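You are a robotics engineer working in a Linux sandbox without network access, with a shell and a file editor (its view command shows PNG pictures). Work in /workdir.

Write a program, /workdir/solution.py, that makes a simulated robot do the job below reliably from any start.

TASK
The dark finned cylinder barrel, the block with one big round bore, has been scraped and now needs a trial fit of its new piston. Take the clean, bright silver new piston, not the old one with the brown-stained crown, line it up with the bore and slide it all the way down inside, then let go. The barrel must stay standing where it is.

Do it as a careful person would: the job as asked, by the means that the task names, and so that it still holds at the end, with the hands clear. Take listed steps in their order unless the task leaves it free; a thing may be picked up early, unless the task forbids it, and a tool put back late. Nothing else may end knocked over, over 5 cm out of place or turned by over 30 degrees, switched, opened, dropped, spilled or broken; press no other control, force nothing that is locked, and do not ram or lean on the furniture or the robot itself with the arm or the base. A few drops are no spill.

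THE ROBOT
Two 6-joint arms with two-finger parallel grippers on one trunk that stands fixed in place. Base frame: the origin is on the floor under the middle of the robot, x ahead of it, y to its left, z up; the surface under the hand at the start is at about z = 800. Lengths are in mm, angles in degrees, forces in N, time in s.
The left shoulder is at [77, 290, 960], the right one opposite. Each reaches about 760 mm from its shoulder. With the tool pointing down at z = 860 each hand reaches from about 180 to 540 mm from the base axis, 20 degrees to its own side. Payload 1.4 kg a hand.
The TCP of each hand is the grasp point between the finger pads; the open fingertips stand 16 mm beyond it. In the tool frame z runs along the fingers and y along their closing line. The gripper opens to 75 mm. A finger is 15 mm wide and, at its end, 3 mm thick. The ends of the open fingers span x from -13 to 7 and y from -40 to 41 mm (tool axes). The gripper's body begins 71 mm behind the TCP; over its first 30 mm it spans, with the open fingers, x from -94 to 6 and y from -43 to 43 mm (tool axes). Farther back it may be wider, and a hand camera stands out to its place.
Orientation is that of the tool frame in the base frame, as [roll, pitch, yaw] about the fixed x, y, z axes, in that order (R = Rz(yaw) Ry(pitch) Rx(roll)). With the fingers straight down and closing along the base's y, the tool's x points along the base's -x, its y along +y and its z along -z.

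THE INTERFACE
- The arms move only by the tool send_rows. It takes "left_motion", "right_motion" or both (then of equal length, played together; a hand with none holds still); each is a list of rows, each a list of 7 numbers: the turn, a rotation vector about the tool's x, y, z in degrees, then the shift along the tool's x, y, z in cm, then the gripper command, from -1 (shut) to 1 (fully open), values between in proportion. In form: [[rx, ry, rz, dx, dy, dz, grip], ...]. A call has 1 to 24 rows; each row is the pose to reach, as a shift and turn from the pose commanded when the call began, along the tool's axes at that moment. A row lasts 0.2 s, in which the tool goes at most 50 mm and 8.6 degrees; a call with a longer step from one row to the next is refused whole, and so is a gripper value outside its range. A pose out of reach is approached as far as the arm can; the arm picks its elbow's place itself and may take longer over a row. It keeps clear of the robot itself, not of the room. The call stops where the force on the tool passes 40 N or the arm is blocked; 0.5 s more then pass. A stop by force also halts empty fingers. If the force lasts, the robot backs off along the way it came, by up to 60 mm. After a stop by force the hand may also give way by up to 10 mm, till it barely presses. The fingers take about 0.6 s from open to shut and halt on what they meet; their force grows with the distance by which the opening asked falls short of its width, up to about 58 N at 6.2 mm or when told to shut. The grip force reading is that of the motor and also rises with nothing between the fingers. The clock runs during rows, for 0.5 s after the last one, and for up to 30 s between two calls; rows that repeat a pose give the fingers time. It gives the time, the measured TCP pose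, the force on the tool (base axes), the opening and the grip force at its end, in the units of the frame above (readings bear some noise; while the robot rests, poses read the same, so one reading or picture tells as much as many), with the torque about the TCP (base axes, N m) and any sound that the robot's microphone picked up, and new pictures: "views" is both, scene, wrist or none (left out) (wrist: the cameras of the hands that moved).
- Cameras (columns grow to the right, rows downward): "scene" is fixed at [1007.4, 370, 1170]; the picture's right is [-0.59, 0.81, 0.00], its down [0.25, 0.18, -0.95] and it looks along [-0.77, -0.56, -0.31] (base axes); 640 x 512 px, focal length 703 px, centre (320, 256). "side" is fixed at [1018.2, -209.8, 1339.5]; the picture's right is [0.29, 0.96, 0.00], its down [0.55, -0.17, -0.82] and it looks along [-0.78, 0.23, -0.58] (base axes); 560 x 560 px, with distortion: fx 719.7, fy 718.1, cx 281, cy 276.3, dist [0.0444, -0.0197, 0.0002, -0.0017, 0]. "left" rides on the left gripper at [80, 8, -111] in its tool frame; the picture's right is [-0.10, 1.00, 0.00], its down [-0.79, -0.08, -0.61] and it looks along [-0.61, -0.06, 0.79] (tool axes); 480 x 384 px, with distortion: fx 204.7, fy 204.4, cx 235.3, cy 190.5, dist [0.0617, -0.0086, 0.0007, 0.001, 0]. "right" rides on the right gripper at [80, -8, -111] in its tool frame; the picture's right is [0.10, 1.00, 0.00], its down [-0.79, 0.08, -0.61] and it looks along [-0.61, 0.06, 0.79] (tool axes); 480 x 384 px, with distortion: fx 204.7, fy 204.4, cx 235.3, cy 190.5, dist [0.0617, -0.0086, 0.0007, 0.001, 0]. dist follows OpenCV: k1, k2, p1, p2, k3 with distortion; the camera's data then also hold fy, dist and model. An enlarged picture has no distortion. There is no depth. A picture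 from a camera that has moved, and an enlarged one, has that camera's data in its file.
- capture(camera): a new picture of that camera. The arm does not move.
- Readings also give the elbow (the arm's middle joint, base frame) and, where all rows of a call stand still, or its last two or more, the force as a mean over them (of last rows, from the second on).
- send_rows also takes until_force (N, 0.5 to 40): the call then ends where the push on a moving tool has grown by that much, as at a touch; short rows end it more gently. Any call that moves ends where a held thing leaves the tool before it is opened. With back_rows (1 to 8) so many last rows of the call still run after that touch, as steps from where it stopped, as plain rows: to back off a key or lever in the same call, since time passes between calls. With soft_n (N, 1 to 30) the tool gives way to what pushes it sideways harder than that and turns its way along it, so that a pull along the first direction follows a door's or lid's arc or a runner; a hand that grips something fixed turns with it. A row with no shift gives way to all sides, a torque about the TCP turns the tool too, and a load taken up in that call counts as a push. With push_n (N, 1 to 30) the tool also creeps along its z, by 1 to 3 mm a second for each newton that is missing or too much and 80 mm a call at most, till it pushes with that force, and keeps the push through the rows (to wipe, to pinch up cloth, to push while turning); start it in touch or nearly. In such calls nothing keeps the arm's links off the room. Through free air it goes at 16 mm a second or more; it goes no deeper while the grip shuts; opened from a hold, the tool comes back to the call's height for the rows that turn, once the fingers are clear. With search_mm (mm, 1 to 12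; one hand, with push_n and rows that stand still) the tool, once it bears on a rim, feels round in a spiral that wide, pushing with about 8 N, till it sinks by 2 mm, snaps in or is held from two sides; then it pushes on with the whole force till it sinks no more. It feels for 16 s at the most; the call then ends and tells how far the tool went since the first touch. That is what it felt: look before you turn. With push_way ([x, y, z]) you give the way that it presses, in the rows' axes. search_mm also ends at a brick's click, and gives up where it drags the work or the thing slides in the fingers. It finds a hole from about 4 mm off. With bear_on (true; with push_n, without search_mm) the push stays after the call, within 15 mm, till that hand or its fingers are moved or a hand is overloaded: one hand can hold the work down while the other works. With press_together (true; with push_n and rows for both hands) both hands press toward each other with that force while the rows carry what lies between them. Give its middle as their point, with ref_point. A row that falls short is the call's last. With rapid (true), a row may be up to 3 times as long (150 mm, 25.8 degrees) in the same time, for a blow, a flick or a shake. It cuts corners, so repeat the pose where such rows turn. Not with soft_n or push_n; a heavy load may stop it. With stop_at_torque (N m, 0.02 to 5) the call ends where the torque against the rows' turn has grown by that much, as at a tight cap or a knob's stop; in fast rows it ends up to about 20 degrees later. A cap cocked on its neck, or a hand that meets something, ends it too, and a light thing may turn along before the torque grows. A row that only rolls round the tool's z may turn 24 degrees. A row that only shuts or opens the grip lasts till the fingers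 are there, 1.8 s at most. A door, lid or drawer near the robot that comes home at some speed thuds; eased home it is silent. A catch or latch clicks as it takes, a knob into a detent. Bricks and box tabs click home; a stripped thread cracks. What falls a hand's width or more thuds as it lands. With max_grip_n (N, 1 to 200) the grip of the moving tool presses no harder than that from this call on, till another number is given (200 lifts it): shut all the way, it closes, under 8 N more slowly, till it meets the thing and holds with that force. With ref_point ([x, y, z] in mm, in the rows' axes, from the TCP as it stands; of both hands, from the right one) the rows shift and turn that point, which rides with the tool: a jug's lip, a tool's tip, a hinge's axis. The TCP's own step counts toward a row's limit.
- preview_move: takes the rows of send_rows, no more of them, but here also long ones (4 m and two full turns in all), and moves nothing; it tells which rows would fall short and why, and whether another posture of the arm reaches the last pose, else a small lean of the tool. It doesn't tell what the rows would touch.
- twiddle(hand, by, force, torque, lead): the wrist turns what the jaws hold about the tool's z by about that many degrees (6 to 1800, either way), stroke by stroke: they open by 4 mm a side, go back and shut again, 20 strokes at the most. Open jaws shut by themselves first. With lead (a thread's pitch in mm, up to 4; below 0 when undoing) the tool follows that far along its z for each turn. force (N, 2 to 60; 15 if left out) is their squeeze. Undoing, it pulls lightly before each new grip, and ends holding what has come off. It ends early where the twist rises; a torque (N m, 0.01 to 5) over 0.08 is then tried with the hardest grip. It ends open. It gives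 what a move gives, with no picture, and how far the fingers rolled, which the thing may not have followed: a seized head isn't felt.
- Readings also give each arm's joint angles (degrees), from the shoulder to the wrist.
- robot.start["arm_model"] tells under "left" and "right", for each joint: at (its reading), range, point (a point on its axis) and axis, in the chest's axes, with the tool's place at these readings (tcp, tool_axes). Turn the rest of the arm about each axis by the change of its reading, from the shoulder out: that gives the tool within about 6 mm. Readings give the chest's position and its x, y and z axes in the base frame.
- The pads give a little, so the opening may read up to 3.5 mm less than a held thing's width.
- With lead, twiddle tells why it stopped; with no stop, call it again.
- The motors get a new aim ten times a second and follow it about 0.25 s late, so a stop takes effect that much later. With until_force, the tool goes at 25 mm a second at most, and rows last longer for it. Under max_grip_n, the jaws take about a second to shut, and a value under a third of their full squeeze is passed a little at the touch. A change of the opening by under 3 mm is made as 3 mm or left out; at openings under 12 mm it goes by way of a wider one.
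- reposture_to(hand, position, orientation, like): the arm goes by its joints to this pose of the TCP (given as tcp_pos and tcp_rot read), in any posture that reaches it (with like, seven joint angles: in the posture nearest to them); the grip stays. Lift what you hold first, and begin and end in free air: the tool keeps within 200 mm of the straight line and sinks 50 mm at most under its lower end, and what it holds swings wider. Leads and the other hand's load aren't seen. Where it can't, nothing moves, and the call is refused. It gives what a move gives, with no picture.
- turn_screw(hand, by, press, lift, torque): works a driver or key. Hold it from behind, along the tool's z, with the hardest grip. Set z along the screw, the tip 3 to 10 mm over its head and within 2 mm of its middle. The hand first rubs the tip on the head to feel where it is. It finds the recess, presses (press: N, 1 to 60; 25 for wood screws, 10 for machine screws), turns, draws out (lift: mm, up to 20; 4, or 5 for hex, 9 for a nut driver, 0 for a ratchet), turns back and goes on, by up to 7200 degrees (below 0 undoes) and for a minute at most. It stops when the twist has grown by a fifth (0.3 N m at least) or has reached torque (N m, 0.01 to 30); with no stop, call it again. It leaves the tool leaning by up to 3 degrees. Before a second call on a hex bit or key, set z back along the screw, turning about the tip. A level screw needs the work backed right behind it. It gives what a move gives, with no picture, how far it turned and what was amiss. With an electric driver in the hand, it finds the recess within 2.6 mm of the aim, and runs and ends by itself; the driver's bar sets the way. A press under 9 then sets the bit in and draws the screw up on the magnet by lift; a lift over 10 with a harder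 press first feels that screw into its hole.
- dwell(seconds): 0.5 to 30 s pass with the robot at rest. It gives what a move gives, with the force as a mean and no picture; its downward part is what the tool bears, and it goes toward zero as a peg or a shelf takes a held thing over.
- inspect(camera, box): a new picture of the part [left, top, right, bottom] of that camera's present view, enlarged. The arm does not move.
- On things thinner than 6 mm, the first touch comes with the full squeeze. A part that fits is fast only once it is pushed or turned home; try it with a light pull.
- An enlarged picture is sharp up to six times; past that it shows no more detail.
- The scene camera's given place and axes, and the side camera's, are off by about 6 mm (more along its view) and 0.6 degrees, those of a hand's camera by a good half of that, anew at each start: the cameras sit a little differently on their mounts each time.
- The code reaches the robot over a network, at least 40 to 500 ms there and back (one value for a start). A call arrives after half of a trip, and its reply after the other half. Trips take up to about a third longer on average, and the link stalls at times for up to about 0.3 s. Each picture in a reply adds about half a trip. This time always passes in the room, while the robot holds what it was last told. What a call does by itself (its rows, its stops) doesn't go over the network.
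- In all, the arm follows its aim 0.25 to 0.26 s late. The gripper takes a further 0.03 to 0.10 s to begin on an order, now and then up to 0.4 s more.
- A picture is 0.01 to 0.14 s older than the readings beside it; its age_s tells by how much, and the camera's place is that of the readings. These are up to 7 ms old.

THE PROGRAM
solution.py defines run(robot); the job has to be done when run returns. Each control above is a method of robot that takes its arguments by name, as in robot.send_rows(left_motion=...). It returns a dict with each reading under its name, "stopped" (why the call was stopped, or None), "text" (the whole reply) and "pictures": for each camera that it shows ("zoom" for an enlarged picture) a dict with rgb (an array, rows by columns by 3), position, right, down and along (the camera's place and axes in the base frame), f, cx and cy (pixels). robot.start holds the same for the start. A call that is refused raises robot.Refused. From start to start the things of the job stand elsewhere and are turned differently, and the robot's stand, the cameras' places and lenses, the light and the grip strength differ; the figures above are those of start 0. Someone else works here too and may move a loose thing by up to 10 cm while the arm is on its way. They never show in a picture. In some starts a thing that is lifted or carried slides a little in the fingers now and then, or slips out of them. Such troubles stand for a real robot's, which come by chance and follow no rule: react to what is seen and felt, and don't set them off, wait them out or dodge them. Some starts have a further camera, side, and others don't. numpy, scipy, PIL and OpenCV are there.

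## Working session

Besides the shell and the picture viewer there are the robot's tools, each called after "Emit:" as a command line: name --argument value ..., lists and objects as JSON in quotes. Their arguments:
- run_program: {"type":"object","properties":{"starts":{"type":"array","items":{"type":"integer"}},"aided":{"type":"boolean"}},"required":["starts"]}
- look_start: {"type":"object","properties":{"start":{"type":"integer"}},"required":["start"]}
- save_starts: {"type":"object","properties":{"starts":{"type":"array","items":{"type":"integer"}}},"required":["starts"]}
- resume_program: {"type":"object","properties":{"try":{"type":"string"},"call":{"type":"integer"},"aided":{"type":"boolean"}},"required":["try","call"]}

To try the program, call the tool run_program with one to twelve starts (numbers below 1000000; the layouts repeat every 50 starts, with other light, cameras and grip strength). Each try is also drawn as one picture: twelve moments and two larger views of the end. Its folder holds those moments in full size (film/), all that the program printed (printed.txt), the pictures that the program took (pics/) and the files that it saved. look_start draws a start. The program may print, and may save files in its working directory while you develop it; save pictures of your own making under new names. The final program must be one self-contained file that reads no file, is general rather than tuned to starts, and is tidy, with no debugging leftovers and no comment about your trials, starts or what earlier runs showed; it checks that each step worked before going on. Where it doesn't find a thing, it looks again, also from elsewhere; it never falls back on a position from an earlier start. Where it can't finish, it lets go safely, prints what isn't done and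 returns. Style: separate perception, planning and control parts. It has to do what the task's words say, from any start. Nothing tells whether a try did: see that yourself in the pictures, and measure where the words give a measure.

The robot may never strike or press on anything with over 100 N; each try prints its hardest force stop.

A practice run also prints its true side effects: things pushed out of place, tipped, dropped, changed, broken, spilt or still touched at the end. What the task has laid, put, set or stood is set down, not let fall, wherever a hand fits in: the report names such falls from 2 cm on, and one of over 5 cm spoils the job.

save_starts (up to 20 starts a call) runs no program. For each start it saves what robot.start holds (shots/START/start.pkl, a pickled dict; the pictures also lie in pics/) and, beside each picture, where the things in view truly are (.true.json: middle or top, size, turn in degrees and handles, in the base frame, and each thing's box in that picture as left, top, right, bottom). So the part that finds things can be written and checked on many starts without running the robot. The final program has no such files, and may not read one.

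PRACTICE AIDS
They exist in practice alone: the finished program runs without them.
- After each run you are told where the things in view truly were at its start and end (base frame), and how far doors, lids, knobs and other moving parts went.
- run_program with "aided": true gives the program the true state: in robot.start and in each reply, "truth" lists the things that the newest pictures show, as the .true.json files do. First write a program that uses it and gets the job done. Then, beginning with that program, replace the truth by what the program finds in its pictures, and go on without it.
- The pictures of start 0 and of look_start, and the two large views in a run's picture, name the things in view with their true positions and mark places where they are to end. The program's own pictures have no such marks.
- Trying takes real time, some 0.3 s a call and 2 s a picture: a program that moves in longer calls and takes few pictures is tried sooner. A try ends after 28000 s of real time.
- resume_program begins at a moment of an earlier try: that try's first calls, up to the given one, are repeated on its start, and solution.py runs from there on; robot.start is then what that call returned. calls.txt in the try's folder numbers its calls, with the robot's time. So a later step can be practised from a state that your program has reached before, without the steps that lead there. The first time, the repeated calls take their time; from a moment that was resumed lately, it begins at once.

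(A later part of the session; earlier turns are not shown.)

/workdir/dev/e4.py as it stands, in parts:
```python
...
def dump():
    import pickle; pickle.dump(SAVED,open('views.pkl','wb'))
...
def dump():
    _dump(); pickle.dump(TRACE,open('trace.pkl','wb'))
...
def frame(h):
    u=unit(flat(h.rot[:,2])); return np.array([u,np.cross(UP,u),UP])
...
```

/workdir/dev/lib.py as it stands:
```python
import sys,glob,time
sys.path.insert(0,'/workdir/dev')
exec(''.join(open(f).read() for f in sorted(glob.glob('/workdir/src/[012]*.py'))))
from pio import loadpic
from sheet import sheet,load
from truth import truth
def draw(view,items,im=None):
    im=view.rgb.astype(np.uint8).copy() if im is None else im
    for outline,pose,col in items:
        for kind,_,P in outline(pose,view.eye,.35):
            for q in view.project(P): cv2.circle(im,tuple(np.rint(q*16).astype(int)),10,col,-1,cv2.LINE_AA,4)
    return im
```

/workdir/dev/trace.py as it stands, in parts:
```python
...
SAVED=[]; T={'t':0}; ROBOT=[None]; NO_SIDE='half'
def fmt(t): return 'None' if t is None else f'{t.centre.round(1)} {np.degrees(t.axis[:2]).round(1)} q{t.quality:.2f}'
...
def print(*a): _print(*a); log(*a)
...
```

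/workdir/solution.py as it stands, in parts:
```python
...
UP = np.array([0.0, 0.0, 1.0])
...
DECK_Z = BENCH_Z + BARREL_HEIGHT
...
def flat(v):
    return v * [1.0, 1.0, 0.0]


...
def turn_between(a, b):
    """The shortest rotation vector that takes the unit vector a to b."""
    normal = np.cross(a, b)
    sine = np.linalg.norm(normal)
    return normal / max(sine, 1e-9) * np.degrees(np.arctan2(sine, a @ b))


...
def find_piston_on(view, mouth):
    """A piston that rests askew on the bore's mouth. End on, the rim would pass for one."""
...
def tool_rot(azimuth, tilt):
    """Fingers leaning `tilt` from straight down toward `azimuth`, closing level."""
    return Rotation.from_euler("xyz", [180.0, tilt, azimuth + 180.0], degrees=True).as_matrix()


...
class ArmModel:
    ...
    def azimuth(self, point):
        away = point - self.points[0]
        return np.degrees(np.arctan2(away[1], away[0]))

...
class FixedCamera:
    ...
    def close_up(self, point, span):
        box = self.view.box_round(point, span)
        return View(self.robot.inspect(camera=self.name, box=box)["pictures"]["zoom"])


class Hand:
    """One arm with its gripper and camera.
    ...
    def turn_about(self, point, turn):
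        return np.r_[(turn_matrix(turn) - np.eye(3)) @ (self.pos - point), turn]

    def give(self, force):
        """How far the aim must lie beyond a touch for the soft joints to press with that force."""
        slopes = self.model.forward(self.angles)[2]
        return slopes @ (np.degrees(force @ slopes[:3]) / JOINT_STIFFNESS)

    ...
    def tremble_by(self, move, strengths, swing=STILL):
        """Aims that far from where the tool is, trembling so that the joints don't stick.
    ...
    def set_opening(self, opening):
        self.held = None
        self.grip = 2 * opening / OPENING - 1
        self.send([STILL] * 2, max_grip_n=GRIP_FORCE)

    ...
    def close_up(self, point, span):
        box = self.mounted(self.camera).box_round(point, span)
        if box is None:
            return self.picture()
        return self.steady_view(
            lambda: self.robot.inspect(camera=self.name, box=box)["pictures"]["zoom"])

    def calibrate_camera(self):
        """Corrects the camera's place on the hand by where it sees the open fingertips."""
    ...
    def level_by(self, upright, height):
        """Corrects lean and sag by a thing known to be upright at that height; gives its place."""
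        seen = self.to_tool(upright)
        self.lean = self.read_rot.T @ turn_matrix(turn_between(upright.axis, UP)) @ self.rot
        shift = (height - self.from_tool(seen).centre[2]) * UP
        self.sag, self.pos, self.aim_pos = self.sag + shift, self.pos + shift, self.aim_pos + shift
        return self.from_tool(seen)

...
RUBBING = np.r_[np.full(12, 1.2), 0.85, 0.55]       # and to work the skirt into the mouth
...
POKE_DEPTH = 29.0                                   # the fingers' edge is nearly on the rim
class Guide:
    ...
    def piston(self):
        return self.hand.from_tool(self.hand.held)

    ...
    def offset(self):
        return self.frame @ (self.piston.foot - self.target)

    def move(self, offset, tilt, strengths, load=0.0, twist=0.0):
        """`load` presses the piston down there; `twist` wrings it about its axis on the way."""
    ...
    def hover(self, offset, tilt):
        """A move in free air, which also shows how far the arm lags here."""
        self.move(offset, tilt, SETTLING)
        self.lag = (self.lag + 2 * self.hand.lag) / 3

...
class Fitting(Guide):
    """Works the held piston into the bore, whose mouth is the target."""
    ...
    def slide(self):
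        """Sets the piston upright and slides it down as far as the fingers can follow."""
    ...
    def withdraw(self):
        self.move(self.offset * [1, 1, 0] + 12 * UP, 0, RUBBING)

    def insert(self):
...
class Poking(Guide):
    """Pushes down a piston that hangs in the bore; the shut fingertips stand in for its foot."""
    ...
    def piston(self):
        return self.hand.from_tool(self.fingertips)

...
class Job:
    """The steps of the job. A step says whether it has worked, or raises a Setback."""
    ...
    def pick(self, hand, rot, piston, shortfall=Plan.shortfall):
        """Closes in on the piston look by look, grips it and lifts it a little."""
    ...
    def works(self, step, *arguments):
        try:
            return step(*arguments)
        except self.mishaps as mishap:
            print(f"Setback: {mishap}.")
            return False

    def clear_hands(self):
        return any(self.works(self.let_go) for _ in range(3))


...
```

Emit:
resume_program --try "069_start75" --call 132

```text
start 75: the program ran to its end; ended at 466 s after 69 calls; force stops 0; side effects: none; picture: runs/070_start75/film.png
truly, at the start (base frame, mm): new piston middle [718.0, -50.0, 820.0], turned -115.0 degrees; cylinder bore top [490.0, 131.0, 800.0], turned 177.0 degrees; dowel pin middle [455.0, 125.0, 888.0], turned 147.0 degrees; cylinder barrel middle [483.0, 124.0, 844.0], turned 147.0 degrees; dowel pin middle [525.0, 136.0, 888.0], turned 147.0 degrees
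truly, at the end (base frame, mm): new piston middle [490.0, 132.0, 900.0], turned -97.0 degrees; cylinder bore top [490.0, 131.0, 800.0], turned 176.0 degrees; dowel pin middle [455.0, 126.0, 888.0], turned 146.0 degrees; cylinder barrel middle [483.0, 124.0, 844.0], turned 146.0 degrees; dowel pin middle [526.0, 136.0, 888.0], turned 146.0 degrees
['stopped', 'text', 't', 'left_tcp_pos', 'left_tcp_rot', 'left_contact_force', 'left_mean force', 'left_wrist_torque', 'left_opening', 'left_finger_force', 'left_joint angles', 'left_elbow', 'right_tcp_pos', 'right_tcp_rot', 'right_contact_force', 'right_mean force', 'right_wrist_torque', 'right_opening', 'right_finger_force', 'right_joint angles', 'right_elbow', "right joints allow a turn about the tool's z of", 'chest position', 'chest axes', 'pictures', 'arm_model']
on [491.3 132.5 926.5] [ 1.  -1.2] q0.64
```

```bash
cd /workdir && grep -E "MOVE|piston#|REPLY" runs/070_start75/log.txt | cut -c1-160 | head -50; python dev/vv.py 070_start75 piston 3 0:3
```

```text
[294]   piston#0 [491.2 132.5 926.5] [ 1.  -1.2] q0.63 moved [-4.7 -4.4  2.3] clean True el0.24 0.1s
[294]   piston#1 [491.2 132.5 926.5] [ 1.  -1.2] q0.64 moved [-3.4 -1.2  2.6] clean True el0.24 0.7s
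[294]   piston#2 [491.3 132.5 926.5] [ 1.  -1.2] q0.64 moved [-0.2  0.   0.8] clean True el0.24 0.9s
[311]    REPLY None ["right hand out of reach, approached as far as the arm can: row 5 (row 5: the arm can't take that pose from this posture; short by 9.0 mm a
[318] MOVE to [-17.   0.  36.] t0.0 F0.0 w0 -> [-12.9  -1.3  38.5] [-0.6  0. ] bend 59
[322] MOVE to [-17.    0.   30.5] t0.0 F0.3 w0 -> [-13.8  -1.7  37.9] [-1.2  0.2] bend 61
[326] MOVE to [-17.    0.   29.9] t0.0 F1.1 w0 -> [-14.2  -1.7  37.4] [-1.3  0.3] bend 62
[329] MOVE to [-17.    0.   29.4] t0.0 F1.9 w0 -> [-14.7  -2.6  36.9] [-1.2  0.4] bend 62
[333] MOVE to [-17.   0.  30.] t0.0 F0.0 w0 -> [-14.2  -2.   37.7] [-1.3  0.3] bend 61
[348] MOVE to [-20.   0.  36.] t0.0 F0.0 w0 -> [-14.1   1.7  38.4] [-1.   0.1] bend 61
[352] MOVE to [-20.    0.   30.4] t0.0 F0.3 w0 -> [-15.   -0.5  37.7] [-1.4  0. ] bend 63
[356] MOVE to [-20.    0.   29.7] t0.0 F1.1 w0 -> [-16.5  -0.8  37.5] [-1.2 -0.2] bend 63
[360] MOVE to [-20.    0.   29.5] t0.0 F1.9 w0 -> [-17.   -0.2  36.7] [-1.2 -0.1] bend 64
[364] MOVE to [-20.   0.  30.] t0.0 F0.0 w0 -> [-16.8  -0.8  37.8] [-1.1 -0.1] bend 63
[373]    REPLY None ['right hand out of reach, approached as far as the arm can: row 1 (row 1: the arm is stretched; short by 13.0 mm and 2.0 degrees)'] [491.2,
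[376] MOVE to [-14.  12.  36.] t0.0 F0.0 w0 -> [-8.  10.3 39. ] [-1.6  0.3] bend 57
[380] MOVE to [-14.  12.  31.] t0.0 F0.3 w0 -> [-9.7 11.7 38.5] [-1.4  0. ] bend 58
[384] MOVE to [-14.   12.   30.5] t0.0 F1.1 w0 -> [-9.7 12.1 38. ] [-1.4  0.1] bend 58
[388] MOVE to [-14.  12.  30.] t0.0 F1.9 w0 -> [-9.8 12.  37.9] [-1.3  0. ] bend 58
[392] MOVE to [-14.  12.  30.] t0.0 F0.0 w0 -> [-10.8  12.6  38.8] [-1.5  0.1] bend 58
[407] MOVE to [-14. -12.  36.] t0.0 F0.0 w0 -> [-12.  -11.8  38.8] [-0.6  0.1] bend 60
[411] MOVE to [-14.  -12.   30.8] t0.0 F0.3 w0 -> [-11.5 -12.8  38.3] [-1.   0.3] bend 60
[415] MOVE to [-14.  -12.   30.3] t0.0 F1.1 w0 -> [-11.7 -13.7  37.7] [-1.   0.1] bend 61
[419] MOVE to [-14.  -12.   29.7] t0.0 F1.9 w0 -> [-12.  -13.   37.3] [-1.   0.1] bend 61
[422] MOVE to [-14. -12.  30.] t0.0 F0.0 w0 -> [-11.8 -13.1  38. ] [-1.2  0.2] bend 61
[437] MOVE to [18.  0. 36.] t0.0 F0.0 w0 -> [20.4  1.1 37.9] [-0.1 -0.1] bend 30
[441] MOVE to [18.   0.  29.9] t0.0 F0.3 w0 -> [24.1 -1.4 37.5] [-1.7  0.1] bend 36
[445] MOVE to [18.   0.  29.5] t0.0 F1.1 w0 -> [21.3 -0.3 37. ] [-0.9  0.1] bend 34
[449] MOVE to [18.  0. 29.] t0.0 F1.9 w0 -> [29.4 -1.4 34.6] [-2.6  0.1] bend 35
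[453] MOVE to [18.   0.  26.6] t0.0 F1.9 w0 -> [30.7 -2.  33.1] [-2.8  0.1] bend 36
[457] MOVE to [18.  0. 30.] t0.0 F0.0 w0 -> [27.5 -1.3 37.3] [-2.4 -0. ] bend 36
0 piston [380.   35.4 963.4] [('piston', array([491.2, 132.5, 926.5]), array([ 1. , -1.2]), 0.63)]
1 piston [380.   35.4 963.4] [('piston', array([491.2, 132.5, 926.5]), array([ 1. , -1.2]), 0.64)]
2 piston [380.   35.4 963.4] [('piston', array([491.3, 132.5, 926.5]), array([ 1. , -1.2]), 0.64)]
```

View /workdir/dev/s.png

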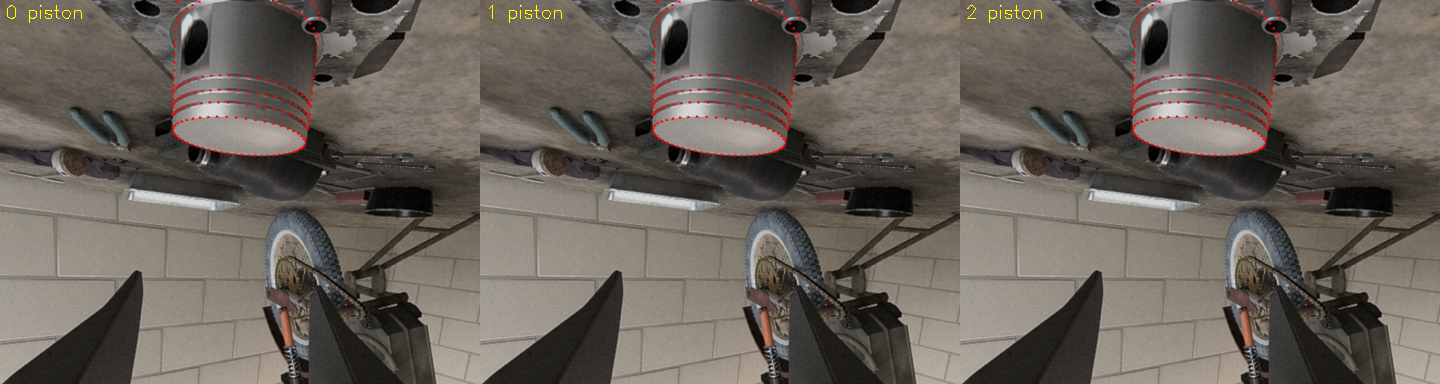

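```bash
cd /workdir && cat > dev/m34.py <<'E'
# resume with a piston wedged proud of the deck: firmer pokes
def push(self, spot):
    self.hover(spot + 46 * UP, 0)
    stalls = 0
    while self.offset[2] > -POKE_DEPTH and stalls < 6:
        height = self.offset[2]
        self.move(spot + (height - 8) * UP, 0, RUBBING, load=0.3 + 1.6 * stalls)
        stalls += height - self.offset[2] < 2.0
    self.move(spot + 45 * UP, 0, RUBBING)
Poking.push=push
def run(robot):
    robot.start['pictures']={c:robot.capture(camera=c)['pictures'][c] for c in ('left','right','scene')}
    job=Job(robot); hand=job.hands['right']; hand.grip=0.52
    mouth=np.array([492.3,131.,888.])
    hand.set_opening(75); hand.calibrate_camera()
    job.fitting=Fitting.__new__(Fitting); job.fitting.hand=hand; job.fitting.target=mouth
    for spot in ([-8,0,0],[0,0,0]):
        if job.works(job.see_home,np.array(spot,float)): print('home before',spot); break
    job.clear_hands()
    pickle.dump(SAVED,open('views.pkl','wb'))
E
cat > dev/m35.py <<'E'
# resume with a piston wedged proud of the deck: regrip
def run(robot):
    robot.start['pictures']={c:robot.capture(camera=c)['pictures'][c] for c in ('left','right','scene')}
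    job=Job(robot); hand=job.hands['right']; hand.grip=0.52
    mouth=np.array([492.3,131.,888.])
    hand.set_opening(75); hand.calibrate_camera()
    p=find_piston_on(hand.close_up(mouth,140),mouth); print('on',fmt(p))
    p=hand.level_by(p,918.); mouth=flat(p.centre)+DECK_Z*UP
    tr=Hand.travel; Hand.travel=lambda *a,**k:None
    job.pick(hand,tool_rot(hand.model.azimuth(mouth),56),p)
    Hand.travel=tr
    f=Fitting(hand,mouth); print('hold',hand.hold,'depth',f.depth)
    if MODE=='slide': print('slide',f.slide())
    else:
        f.withdraw(); print('depth',f.depth); f.insert()
    hand.set_opening(57); job.clear_hands()
    pickle.dump(SAVED,open('views.pkl','wb'))
E
cat src/*.py dev/trace.py dev/m34.py > solution.py
```

```text
(no output)
```

Emit:
resume_program --try "069_start75" --call 132

```text
start 75: the program ran to its end; ended at 405 s after 41 calls; force stops 0; side effects: none; picture: runs/071_start75/film.png
truly, at the start (base frame, mm): new piston middle [718.0, -50.0, 820.0], turned -115.0 degrees; cylinder bore top [490.0, 131.0, 800.0], turned 177.0 degrees; dowel pin middle [455.0, 125.0, 888.0], turned 147.0 degrees; cylinder barrel middle [483.0, 124.0, 844.0], turned 147.0 degrees; dowel pin middle [525.0, 136.0, 888.0], turned 147.0 degrees
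truly, at the end (base frame, mm): new piston middle [491.0, 131.0, 900.0], turned -97.0 degrees; cylinder bore top [490.0, 131.0, 800.0], turned 176.0 degrees; dowel pin middle [455.0, 126.0, 888.0], turned 146.0 degrees; cylinder barrel middle [483.0, 124.0, 844.0], turned 146.0 degrees; dowel pin middle [526.0, 136.0, 888.0], turned 146.0 degrees
```

```bash
cd /workdir && grep -E "MOVE|REPLY|mouth" runs/071_start75/log.txt | cut -c1-160 | head -50; (cat src/*.py dev/trace.py dev/m35.py; echo "MODE='slide'") > solution.py
```

```text
[303]    REPLY None ["right hand out of reach, approached as far as the arm can: row 5 (row 5: the arm can't take that pose from this posture; short by 9.0 mm a
[310] MOVE to [-8.  0. 46.] t0.0 F0.0 w0 -> [-7.6 -0.7 46.5] [-0.1  0.1] bend 52
[314] MOVE to [-8.   0.  38.5] t0.0 F0.3 w0 -> [-9.1 -0.7 39.4] [0.  0.1] bend 55
[318] MOVE to [-8.   0.  31.4] t0.0 F0.3 w0 -> [-5.6 -0.9 38.8] [-1.2  0.3] bend 56
[322] MOVE to [-8.   0.  30.8] t0.0 F1.9 w0 -> [-6.5 -1.9 38.1] [-1.   0.1] bend 57
[326] MOVE to [-8.   0.  30.1] t0.0 F3.5 w0 -> [-6.6 -0.6 37. ] [-1.   0.1] bend 57
[330] MOVE to [-8.  0. 29.] t0.0 F5.1 w0 -> [-6.7 -1.2 36.3] [-1.   0.2] bend 57
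[334] MOVE to [-8.   0.  28.3] t0.0 F6.7 w0 -> [-6.6 -1.8 35.5] [-0.7  0.4] bend 56
[338] MOVE to [-8.   0.  27.5] t0.0 F8.3 w0 -> [-6.7 -1.4 34.6] [-0.3  0.4] bend 56
[342] MOVE to [-8.  0. 45.] t0.0 F0.0 w0 -> [-8.2 -1.7 45.5] [-0.2  0.1] bend 53
[357] MOVE to [ 0.  0. 46.] t0.0 F0.0 w0 -> [ 1.5 -0.6 51.3] [-0.5  0.1] bend 49
[361] MOVE to [ 0.   0.  43.3] t0.0 F0.3 w0 -> [-1.   0.6 45.6] [ 0.  -0.2] bend 51
[365] MOVE to [ 0.   0.  37.6] t0.0 F0.3 w0 -> [-0.3  0.7 43. ] [-0.3  0. ] bend 52
[369] MOVE to [ 0.  0. 35.] t0.0 F0.3 w0 -> [-1.   0.  38.8] [-0.3  0. ] bend 53
[373] MOVE to [ 0.   0.  30.8] t0.0 F0.3 w0 -> [ 1.3 -0.6 38.8] [-1.1  0.1] bend 54
[377] MOVE to [ 0.   0.  30.8] t0.0 F1.9 w0 -> [ 0.  -0.3 38.1] [-0.8 -0. ] bend 54
[380] MOVE to [ 0.   0.  30.1] t0.0 F3.5 w0 -> [-0.2  0.1 37.4] [-0.5  0. ] bend 54
[384] MOVE to [ 0.   0.  29.4] t0.0 F5.1 w0 -> [-0.1 -0.1 36.6] [-0.4  0.2] bend 54
[388] MOVE to [ 0.   0.  28.6] t0.0 F6.7 w0 -> [ 5.2 -0.4 35.5] [-1.5  0.3] bend 54
[392] MOVE to [ 0.   0.  27.5] t0.0 F8.3 w0 -> [ 8.1 -0.3 34. ] [-1.5  0.4] bend 52
[396] MOVE to [ 0.  0. 45.] t0.0 F0.0 w0 -> [-0.1  0.2 54.1] [-0.7  0. ] bend 50
```

Emit:
resume_program --try "069_start75" --call 132

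```text
start 75: the program crashed; ended at 314 s after 13 calls; force stops 0; side effects: none; picture: runs/072_start75/film.png
truly, at the start (base frame, mm): new piston middle [718.0, -50.0, 820.0], turned -115.0 degrees; cylinder bore top [490.0, 131.0, 800.0], turned 177.0 degrees; dowel pin middle [455.0, 125.0, 888.0], turned 147.0 degrees; cylinder barrel middle [483.0, 124.0, 844.0], turned 147.0 degrees; dowel pin middle [525.0, 136.0, 888.0], turned 147.0 degrees
truly, at the end (base frame, mm): new piston middle [490.0, 131.0, 900.0], turned -97.0 degrees; cylinder bore top [490.0, 131.0, 800.0], turned 176.0 degrees; dowel pin middle [455.0, 126.0, 888.0], turned 146.0 degrees; dowel pin middle [526.0, 136.0, 888.0], turned 146.0 degrees; cylinder barrel middle [483.0, 124.0, 844.0], turned 146.0 degrees; air filter box middle [784.0, 388.0, 843.0], turned -90.0 degrees; petrol bottle middle [882.0, -21.0, 843.0], turned 149.0 degrees
on [491.3 132.4 926.5] [ 1.  -1.2] q0.65
Traceback (most recent call last):
  File "solution.py", line 1409, in run
    job.pick(hand,tool_rot(hand.model.azimuth(mouth),56),p)
    ~~~~~~~~^^^^^^^^^^^^^^^^^^^^^^^^^^^^^^^^^^^^^^^^^^^^^^^
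  File "solution.py", line 1213, in pick
    piston = hand.see_standing_piston(piston, spread, 3)
  File "solution.py", line 973, in see_standing_piston
    raise Setback("the piston is not where it was seen")
<run_path>.Setback: the piston is not where it was seen
```

```bash
cd /workdir && grep -E "MOVE|REPLY|mouth|piston#" runs/072_start75/log.txt | cut -c1-160 | head -50; (cat src/*.py dev/trace.py dev/m35.py; echo "MODE='pull'") > solution.py
```

```text
[294]   piston#0 [491.3 132.5 926.5] [ 1.  -1.2] q0.63 moved [-4.7 -4.4  2.2] clean True el0.24 0.1s
[294]   piston#1 [491.3 132.4 926.5] [ 1.  -1.2] q0.65 moved [-0.2 -0.   0.8] clean True el0.24 1.1s
[294]   piston#2 [491.3 132.4 926.5] [ 1.  -1.2] q0.64 moved [-3.4 -1.2  2.6] clean True el0.24 0.5s
[306]   piston#3 [492.6 130.3 918.2] [ 0.1 -0.2] q0.60 moved [ 0.1 -0.7  0.2] clean True el0.24 0.2s
[310]   piston#4 [491.8 130.4 917. ] [ 0.1 -0.2] q0.53 moved [-0.7  0.  -1.2] clean True el0.08 1.7s
[314]   piston#5 [489.3 129.5 916.6] [0.5 0.4] q0.39 moved [-2.5 -0.9 -0.4] clean True el-0.06 1.8s
```

Emit:
resume_program --try "069_start75" --call 132

```text
start 75: the program crashed; ended at 325 s after 20 calls; force stops 0; side effects: none; picture: runs/073_start75/film.png
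truly, at the start (base frame, mm): new piston middle [718.0, -50.0, 820.0], turned -115.0 degrees; cylinder bore top [490.0, 131.0, 800.0], turned 177.0 degrees; dowel pin middle [455.0, 125.0, 888.0], turned 147.0 degrees; cylinder barrel middle [483.0, 124.0, 844.0], turned 147.0 degrees; dowel pin middle [525.0, 136.0, 888.0], turned 147.0 degrees
truly, at the end (base frame, mm): new piston middle [490.0, 131.0, 900.0], turned -97.0 degrees; cylinder bore top [490.0, 131.0, 800.0], turned 176.0 degrees; dowel pin middle [455.0, 126.0, 888.0], turned 146.0 degrees; dowel pin middle [526.0, 136.0, 888.0], turned 146.0 degrees; cylinder barrel middle [483.0, 124.0, 844.0], turned 146.0 degrees; air filter box middle [784.0, 388.0, 843.0], turned -90.0 degrees; petrol bottle middle [882.0, -21.0, 843.0], turned 149.0 degrees
on [491.3 132.5 926.5] [ 1.  -1.2] q0.65
Traceback (most recent call last):
  File "solution.py", line 1409, in run
    job.pick(hand,tool_rot(hand.model.azimuth(mouth),56),p)
    ~~~~~~~~^^^^^^^^^^^^^^^^^^^^^^^^^^^^^^^^^^^^^^^^^^^^^^^
  File "solution.py", line 1213, in pick
    piston = hand.see_standing_piston(piston, spread, 3)
  File "solution.py", line 973, in see_standing_piston
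    raise Setback("the piston is not where it was seen")
<run_path>.Setback: the piston is not where it was seen
```

```bash
cd /workdir && grep -E "MOVE|REPLY|mouth|held|bore#" runs/073_start75/log.txt | cut -c1-160 | head -50
```

```text
(no output)
```

```bash
cd /workdir && (cat src/*.py dev/trace.py dev/m35.py; echo "MODE='slide'; FAIR_FIT=0.33") > solution.py
```

```text
(no output)
```

Emit:
resume_program --try "069_start75" --call 132

```text
start 75: the program ran to its end; ended at 348 s after 25 calls; force stops 0; side effects: none; picture: runs/074_start75/film.png
truly, at the start (base frame, mm): new piston middle [718.0, -50.0, 820.0], turned -115.0 degrees; cylinder bore top [490.0, 131.0, 800.0], turned 177.0 degrees; dowel pin middle [455.0, 125.0, 888.0], turned 147.0 degrees; cylinder barrel middle [483.0, 124.0, 844.0], turned 147.0 degrees; dowel pin middle [525.0, 136.0, 888.0], turned 147.0 degrees
truly, at the end (base frame, mm): new piston middle [491.0, 132.0, 900.0], turned -98.0 degrees; cylinder bore top [490.0, 132.0, 800.0], turned 175.0 degrees; dowel pin middle [455.0, 127.0, 888.0], turned 145.0 degrees; cylinder barrel middle [483.0, 125.0, 844.0], turned 145.0 degrees; dowel pin middle [526.0, 136.0, 888.0], turned 145.0 degrees
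on [491.3 132.4 926.5] [ 1.  -1.2] q0.65
hold 15.256388488172695 depth 8.435095535435835
slide True
```

```bash
cd /workdir && grep -E "MOVE|REPLY|mouth|piston#" runs/074_start75/log.txt | cut -c1-160 | head -50; (cat src/*.py dev/trace.py dev/m35.py; echo "MODE='pull'; FAIR_FIT=0.33") > solution.py
```

```text
[294]   piston#0 [491.3 132.4 926.5] [ 1.  -1.2] q0.64 moved [-4.7 -4.4  2.2] clean True el0.24 0.2s
[294]   piston#1 [491.3 132.4 926.5] [ 1.  -1.2] q0.65 moved [-0.2 -0.   0.8] clean True el0.24 1.5s
[294]   piston#2 [491.3 132.5 926.5] [ 1.  -1.2] q0.64 moved [-3.4 -1.2  2.6] clean True el0.24 0.6s
[310]   piston#3 [492.6 130.4 918. ] [ 0.1 -0.2] q0.60 moved [ 0.2 -0.7 -0. ] clean True el0.24 0.2s
[314]   piston#4 [491.4 130.8 916.9] [ 0.2 -0.1] q0.51 moved [-1.2  0.5 -1.1] clean True el0.08 2.8s
[322]   piston#5 [490.8 130.8 917. ] [0.4 0.3] q0.42 moved [-0.6 -0.   0.1] clean True el-0.06 1.8s
[331] MOVE to [ -0.5   1.1 -10.4] t0.0 F0.5 w0 -> [-0.4  1.1 -8.8] [-0.1 -0.2] bend 82
[334] MOVE to [ -0.4   1.1 -10.8] t0.0 F0.9 w2 -> [-0.3  1.1 -9.3] [ 0.1 -0.2] bend 82
[336] MOVE to [ -0.3   1.1 -11.3] t0.0 F1.3 w3 -> [ 0.3  0.9 -9.6] [-0.1 -0.3] bend 82
```

Emit:
resume_program --try "069_start75" --call 132

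```text
start 75: the program crashed; ended at 341 s after 22 calls; force stops 0; side effects: new piston is still touched; picture: runs/075_start75/film.png
truly, at the start (base frame, mm): new piston middle [718.0, -50.0, 820.0], turned -115.0 degrees; cylinder bore top [490.0, 131.0, 800.0], turned 177.0 degrees; dowel pin middle [455.0, 125.0, 888.0], turned 147.0 degrees; cylinder barrel middle [483.0, 124.0, 844.0], turned 147.0 degrees; dowel pin middle [525.0, 136.0, 888.0], turned 147.0 degrees
truly, at the end (base frame, mm): new piston middle [489.0, 128.0, 903.0], turned -95.0 degrees; cylinder bore top [486.0, 126.0, 801.0], turned 178.0 degrees; dowel pin middle [452.0, 121.0, 890.0], turned 148.0 degrees; dowel pin middle [523.0, 133.0, 888.0], turned 148.0 degrees; cylinder barrel middle [480.0, 119.0, 845.0], turned 148.0 degrees; air filter box middle [784.0, 388.0, 843.0], turned -90.0 degrees; petrol bottle middle [882.0, -21.0, 843.0], turned 149.0 degrees
on [491.2 132.4 926.5] [ 1.  -1.2] q0.65
hold 16.814043110053387 depth 8.021497842245253
depth 6.100053022528186
Traceback (most recent call last):
  File "solution.py", line 1414, in run
    f.withdraw(); print('depth',f.depth); f.insert()
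                                          ~~~~~~~~^^
  File "solution.py", line 1126, in insert
    self.sight_bore(45, 5)
    ~~~~~~~~~~~~~~~^^^^^^^
  File "solution.py", line 1085, in sight_bore
    raise Setback("the bore is not where it was seen")
<run_path>.Setback: the bore is not where it was seen
```

```bash
cd /workdir && grep -E "MOVE|REPLY|mouth|held|bore#" runs/075_start75/log.txt | cut -c1-160 | head -50
```

```text
[326] MOVE to [ 1.   1.4 12. ] t0.0 F0.0 w0 -> [ 0.1  1.9 -6.1] [ 1.2 -0.1] bend 80
[326]   held True [-7.8  0.5  7.5] [-46.8  -0.3] q0.45 open 49.3
[326]   bore#8 [513.7 114.  876.3] [1.4 8.3] q0.42 moved [ 21.3 -17.1 -11.7] 0.9s
[335] MOVE to [12.2  1.9 18. ] t3.0 F0.0 w0 -> [-2.   1.3 -5.5] [6.9 0. ] bend 66
[335]   held True [-5.4 -0.1  5. ] [-46.   -0.2] q0.61 open 49.1
[335]   bore#10 [476.9 234.4 911.3] [-0.9 -8.5] q0.31 moved [-15.5 103.3  23.3] 2.0s
[340] MOVE to [ 5.3  0.7 18.9] t3.0 F0.0 w0 -> [-5.2  0.1 -4.8] [6.4 0.1] bend 64
[340]   held True [-5.4 -0.2  5.2] [-45.4  -0.4] q0.62 open 49.1
[340]   bore#12 [477.2 234.3 914.6] [-1.2 -8.3] q0.30 moved [-15.2 103.2  26.6] 1.4s
```

```bash
cd /workdir && cat > dev/m36.py <<'E'
# resume with a piston wedged proud of the deck: regrip and rock
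FAIR_FIT=0.33
def run(robot):
    robot.start['pictures']={c:robot.capture(camera=c)['pictures'][c] for c in ('left','right','scene')}
    job=Job(robot); hand=job.hands['right']; hand.grip=0.52
    mouth=np.array([492.3,131.,888.])
    hand.set_opening(75); hand.calibrate_camera()
    p=find_piston_on(hand.close_up(mouth,140),mouth); print('on',fmt(p))
    p=hand.level_by(p,918.); mouth=flat(p.centre)+DECK_Z*UP
    tr=Hand.travel; Hand.travel=lambda *a,**k:None
    job.pick(hand,tool_rot(hand.model.azimuth(mouth),56),p)
    Hand.travel=tr
    f=Fitting(hand,mouth); print('hold',hand.hold,'depth',f.depth)
    for sw in SWINGS:
        pis=f.piston
        move=hand.turn_about(pis.foot,turn_between(pis.axis,UP)); move[:3]+=-2*UP
        hand.tremble_by(move+f.lag+hand.give(-0.3*UP),RUBBING,hand.turn_about(pis.foot,np.array(sw,float)@f.frame))
        print(sw,f.offset.round(1),np.degrees(f.frame@f.piston.axis)[:2].round(1))
        if f.depth>14: break
    hand.set_opening(57); job.clear_hands()
    pickle.dump(SAVED,open('views.pkl','wb'))
E
(cat src/*.py dev/trace.py dev/m36.py; echo "SWINGS=[(0,2,0),(2,0,0),(0,-3,0),(-3,0,0),(0,4,0),(4,0,0),(0,-6,0),(-6,0,0),(0,0,8),(0,0,-8)]") > solution.py
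```

```text
(no output)
```

Emit:
resume_program --try "069_start75" --call 132

```text
start 75: the program ran to its end; ended at 343 s after 25 calls; force stops 0; side effects: none; picture: runs/076_start75/film.png
truly, at the start (base frame, mm): new piston middle [718.0, -50.0, 820.0], turned -115.0 degrees; cylinder bore top [490.0, 131.0, 800.0], turned 177.0 degrees; dowel pin middle [455.0, 125.0, 888.0], turned 147.0 degrees; cylinder barrel middle [483.0, 124.0, 844.0], turned 147.0 degrees; dowel pin middle [525.0, 136.0, 888.0], turned 147.0 degrees
truly, at the end (base frame, mm): new piston middle [490.0, 131.0, 865.0], turned -97.0 degrees; cylinder bore top [490.0, 131.0, 800.0], turned 176.0 degrees; dowel pin middle [455.0, 125.0, 888.0], turned 146.0 degrees; cylinder barrel middle [483.0, 124.0, 844.0], turned 146.0 degrees; dowel pin middle [525.0, 136.0, 888.0], turned 146.0 degrees
on [491.3 132.5 926.5] [ 1.  -1.2] q0.65
hold 17.418385924678006 depth 10.406507895589357
(0, 2, 0) [  1.2   3.1 -20.3] [ 0.2 -0. ]
```

```bash
cd /workdir && wc -l src/*.py && cat src/00_head.py src/20_planning.py
```

```text
   64 src/00_head.py
  473 src/10_perception.py
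  204 src/20_planning.py
  255 src/30_hand.py
  339 src/40_job.py
 1335 total
"""Trial fit of the new piston in the cylinder barrel.

Lengths are in mm, angles in degrees, forces in N; places are in the base frame.
"""
import copy
from dataclasses import dataclass
from typing import Callable

import cv2
import numpy as np
from scipy.ndimage import uniform_filter1d
from scipy.spatial.transform import Rotation

UP = np.array([0.0, 0.0, 1.0])

BENCH_Z = 800.0
PISTON_RADIUS = 25.15
CROWN_RADIUS = 24.75
PISTON_HEIGHT = 38.0            # crown's edge to skirt's end
NOTCH_DEPTH = 32.05             # crown's edge to the notches in the skirt
RING_DEPTHS = (4.0, 7.45, 11.45)
BORE_RADIUS = 25.0
BARREL_HEIGHT = 88.0
CROWN_Z = BENCH_Z + PISTON_HEIGHT
DECK_Z = BENCH_Z + BARREL_HEIGHT
WORK_X, WORK_Y = (330.0, 820.0), (-380.0, 380.0)    # the part of the bench that is searched

# A fingertip's outline in tool axes, y counted from the pad's face.
FINGER_EDGES = (((5.3, 6.5, -4.0), (5.3, 3.3, 15.0)),
                ((5.3, 2.8, 16.0), (5.3, 0.8, 16.0)),
                ((3.0, 0.0, 15.8), (-3.8, 0.0, 14.4)),
                ((-4.5, 0.0, 14.0), (-14.0, 0.0, 5.0)))

GOOD_FIT = 0.58
FAIR_FIT = 0.42


def unit(v):
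    return v / np.linalg.norm(v, axis=-1, keepdims=True)


def flat(v):
    return v * [1.0, 1.0, 0.0]


def turn_matrix(rotation_vector):
    return Rotation.from_rotvec(rotation_vector, degrees=True).as_matrix()


def turn_vector(matrix):
    return Rotation.from_matrix(matrix).as_rotvec(degrees=True)


def turn_between(a, b):
    """The shortest rotation vector that takes the unit vector a to b."""
    normal = np.cross(a, b)
    sine = np.linalg.norm(normal)
    return normal / max(sine, 1e-9) * np.degrees(np.arctan2(sine, a @ b))


def angle_between(a, b):
    return np.linalg.norm(turn_between(a, b))


# ------------------------------------------------------------------ planning

TIP_CORNER = np.array([5.3, 0.0, 16.0])     # the fingertips' lowest corner, in tool axes
GRIP_DEPTH = 16.0                           # how far that corner lies under the crown
GRIP_BEYOND = 2.5                           # and how far past the piston's axis
LEAST_GRIP_DEPTH = 6.0
FIRM_TILTS = range(46, 63, 2)               # leans of the hand that leave it a firm grip,
FETCH_TILT = 65                             # and one that only serves to fetch the piston nearer
FETCH_WAY = np.array([-40.0, 0.0, 0.0])
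CAMERA = np.array([80.0, 0.0, -111.0])      # it hangs under a leaning hand
CAMERA_ROOM = 22.0                          # a safe height of its middle over the bench
HOVER_GAP = 22.0                            # between the skirt and the deck, for lining up
ENTRY_TILT = 3.0                            # the steepest at which the skirt still fits in
TRAVEL_Z = 985.0
BARREL_REACH = 72.0                         # the fins' farthest corner from the bore's axis
HAND_HULL = np.array([[x, side * y, z] for side in (-1, 1) for x, y, z in
                      ((5, 42, 16), (5, 50, -20), (5, 68, -55), (-40, 68, -60), (95, 25, -115))])
RELAY_COST = 20.0


def tool_rot(azimuth, tilt):
    """Fingers leaning `tilt` from straight down toward `azimuth`, closing level."""
    return Rotation.from_euler("xyz", [180.0, tilt, azimuth + 180.0], degrees=True).as_matrix()


def heading(rot):
    """The level direction in which leaning fingers point."""
    return unit(flat(rot[:, 2]))


def grip_depth(rot):
    """A hand that leans far grips higher up, to keep its camera off the bench."""
    depth = PISTON_HEIGHT + (rot @ (CAMERA - TIP_CORNER))[2] - CAMERA_ROOM
    return np.clip(depth, LEAST_GRIP_DEPTH, GRIP_DEPTH)


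def grip_pos(crown, rot, axis=UP):
    """Where the TCP is while the fingers hold a piston with its crown at that place."""
    return crown + GRIP_BEYOND * heading(rot) - grip_depth(rot) * axis - rot @ TIP_CORNER


def standoff(rot):
    """From the grip back to the place from which the hand comes in."""
    return 55.0 * UP - 45.0 * heading(rot)


def at_travel_height(pos):
    return flat(pos) + TRAVEL_Z * UP


def hover_crown(bore):
    return bore + (PISTON_HEIGHT + HOVER_GAP) * UP


class ArmModel:
    """An arm's kinematics."""

    def __init__(self, start, name):
        model = start["arm_model"][name]
        chest, axes = np.array(start["chest position"]), np.array(start["chest axes"])
        self.joints = [k for k, axis in enumerate(model["axis"]) if any(axis)]
        self.zero = np.array(model["at"])[self.joints]
        self.limits = np.array(model["range"])[self.joints].T
        self.points = chest + np.array(model["point"])[self.joints] @ axes
        self.axes = unit(np.array(model["axis"])[self.joints] @ axes)
        self.pos = chest + np.array(model["tcp"]) @ axes
        self.rot = (np.array(model["tool_axes"]) @ axes).T

    def azimuth(self, point):
        away = point - self.points[0]
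        return np.degrees(np.arctan2(away[1], away[0]))

    def forward(self, angles):
        """The tool's place and axes, and its shift and turn per degree of each joint."""
        rot, shift, points, axes = np.eye(3), np.zeros(3), [], []
        for point, axis, turn in zip(self.points, self.axes,
                                     turn_matrix(self.axes * (angles - self.zero)[:, None])):
            points.append(rot @ point + shift)
            axes.append(rot @ axis)
            shift, rot = shift + rot @ (point - turn @ point), rot @ turn
        pos = rot @ self.pos + shift
        return pos, rot @ self.rot, np.hstack([np.radians(np.cross(axes, pos - points)), axes]).T

    def elbow_bend(self, pos, rot):
        """How far the elbow is bent at that pose; 0 if the pose is out of reach."""
        angles = self.zero
        for _ in range(25):
            at_pos, at_rot, slopes = self.forward(angles)
            miss = np.r_[pos - at_pos, turn_vector(rot @ at_rot.T)]
            if np.abs(miss).max() < 0.3:
                return angles[2]
            step = np.linalg.solve(slopes.T @ slopes + 1e-3 * np.eye(6), slopes.T @ miss)
            angles = np.clip(angles + step / max(1.0, np.abs(step).max() / 20), *self.limits)
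        return 0.0


@dataclass
class Plan:
    """How to grip the piston; with `relay`, where to stand it for a better second grip."""
    hand: str = ""
    tilt: float = 0.0
    azimuth: float = 0.0
    cost: float = np.inf
    relay: np.ndarray = None
    shortfall: float = 1.5      # how far the fingers may stop short of their place

    @property
    def rot(self):
        return tool_rot(self.azimuth, self.tilt)

    def lookout(self, crown):
        """A pose high on the way in, steep enough for the camera to see the piston."""
        rot = tool_rot(self.azimuth, min(self.tilt, 48))
        return at_travel_height(crown + 3 * standoff(rot)), rot


def barrel_clearance(crown, rot, bore):
    """The least room between the barrel and the hand as it comes in to grip."""
    hull = grip_pos(crown, rot) + HAND_HULL @ rot.T
    hull = np.vstack([hull + share * standoff(rot) for share in (0.0, 0.5, 1.0, 1.5, 2.0)])
    beside = np.linalg.norm(flat(hull - bore), axis=1) - BARREL_REACH
    return np.maximum(beside, hull[:, 2] - DECK_Z - 10).min()


def reach_cost(model, crown, rot):
    """A nearly straight arm makes fine moves badly."""
    bend = model.elbow_bend(grip_pos(crown, rot), rot)
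    return max(0.0, 75.0 - bend) ** 2 / 40 if bend > 0 else np.inf


def plan_grip(models, crown, goal, bore, reserve=0.0, tilts=FIRM_TILTS):
    """The hand and the lean of its fingers that best serve to take the crown to the goal.

    The hand must reach `reserve` past the crown, whose place is not known exactly.
    """
    best = Plan()
    for tilt in tilts:
        for name, model in models.items():
            rot = tool_rot(model.azimuth(goal), tilt - ENTRY_TILT)
            base = tilt - tilts[0] + 3 * (GRIP_DEPTH - grip_depth(tool_rot(0, tilt)))
            base += reach_cost(model, goal, rot) if base < best.cost else 0
            for swing in (0, -12, 12, -24, 24, -36, 36, -50, 50):
                plan = Plan(name, tilt, model.azimuth(crown) + swing, base + abs(swing) / 3)
                plan.cost += max(0.0, 20.0 - barrel_clearance(crown, plan.rot, bore)) ** 2 / 15
                if plan.cost < best.cost:
                    plan.cost += reach_cost(model, crown + reserve * heading(plan.rot), plan.rot)
                if plan.cost < best.cost:
                    best = plan
                if np.isinf(plan.cost):
                    break
    return best


def plan_fetch(models, crown, bore):
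    """A shallow grip to draw a piston at the very end of the reach a little nearer."""
    plan = plan_grip(models, crown, crown + FETCH_WAY, bore, reserve=-10.0, tilts=[FETCH_TILT])
    plan.relay, plan.shortfall = crown + FETCH_WAY - PISTON_HEIGHT * UP, 7.5
    return plan


def peering_pose(model, mouth):
    """A pose from which the camera looks down the bore to just above a seated crown."""
    for elevation, distance in ((43, 200), (43, 260), (41, 300), (38, 300), (35, 300)):
        rot = tool_rot(model.azimuth(mouth), 82 - elevation)
        slope = np.radians(elevation)
        pos = mouth + distance * (np.sin(slope) * UP - np.cos(slope) * heading(rot)) - rot @ CAMERA
        if model.elbow_bend(pos, rot) > 35:
            break
    return pos, rot


def poking_rot(model, mouth):
    """The most upright fingers that reach well into the bore."""
    for tilt in np.arange(30.0, 57.0, 3.0):
        rot = tool_rot(model.azimuth(mouth), tilt)
        if model.elbow_bend(mouth + 45 * UP, rot) > 40:
            break
    return rot


def relay_spots(view, bore):
    """Bare places on the bench within easy reach of both hands, the best first."""
    spots = [np.array([x, y, BENCH_Z]) for x in (440.0, 480.0, 520.0) for y in range(-160, 161, 40)]
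    spots = [spot for spot in spots if np.linalg.norm(flat(spot - bore)) > BARREL_REACH + 90]
    return sorted(spots, key=lambda spot: clutter(view, spot) + abs(spot[1]) / 1500)


def plan_job(models, crown, bore, view, reserve):
    """Straight to the bore if one hand serves for that, else by way of a nearer spot."""
    best = plan_grip(models, crown, hover_crown(bore), bore, reserve)
    for spot in relay_spots(view, bore)[:3]:
        if best.cost < RELAY_COST or best.relay is not None:
            break
        between = spot + PISTON_HEIGHT * UP
        first = plan_grip(models, crown, between, bore, reserve)
        first.relay = spot
        if np.isinf(first.cost):
            first = plan_fetch(models, crown, bore)
        first.cost += RELAY_COST + plan_grip(models, between, hover_crown(bore), bore).cost
        if first.cost < best.cost:
            best = first
    return best
```

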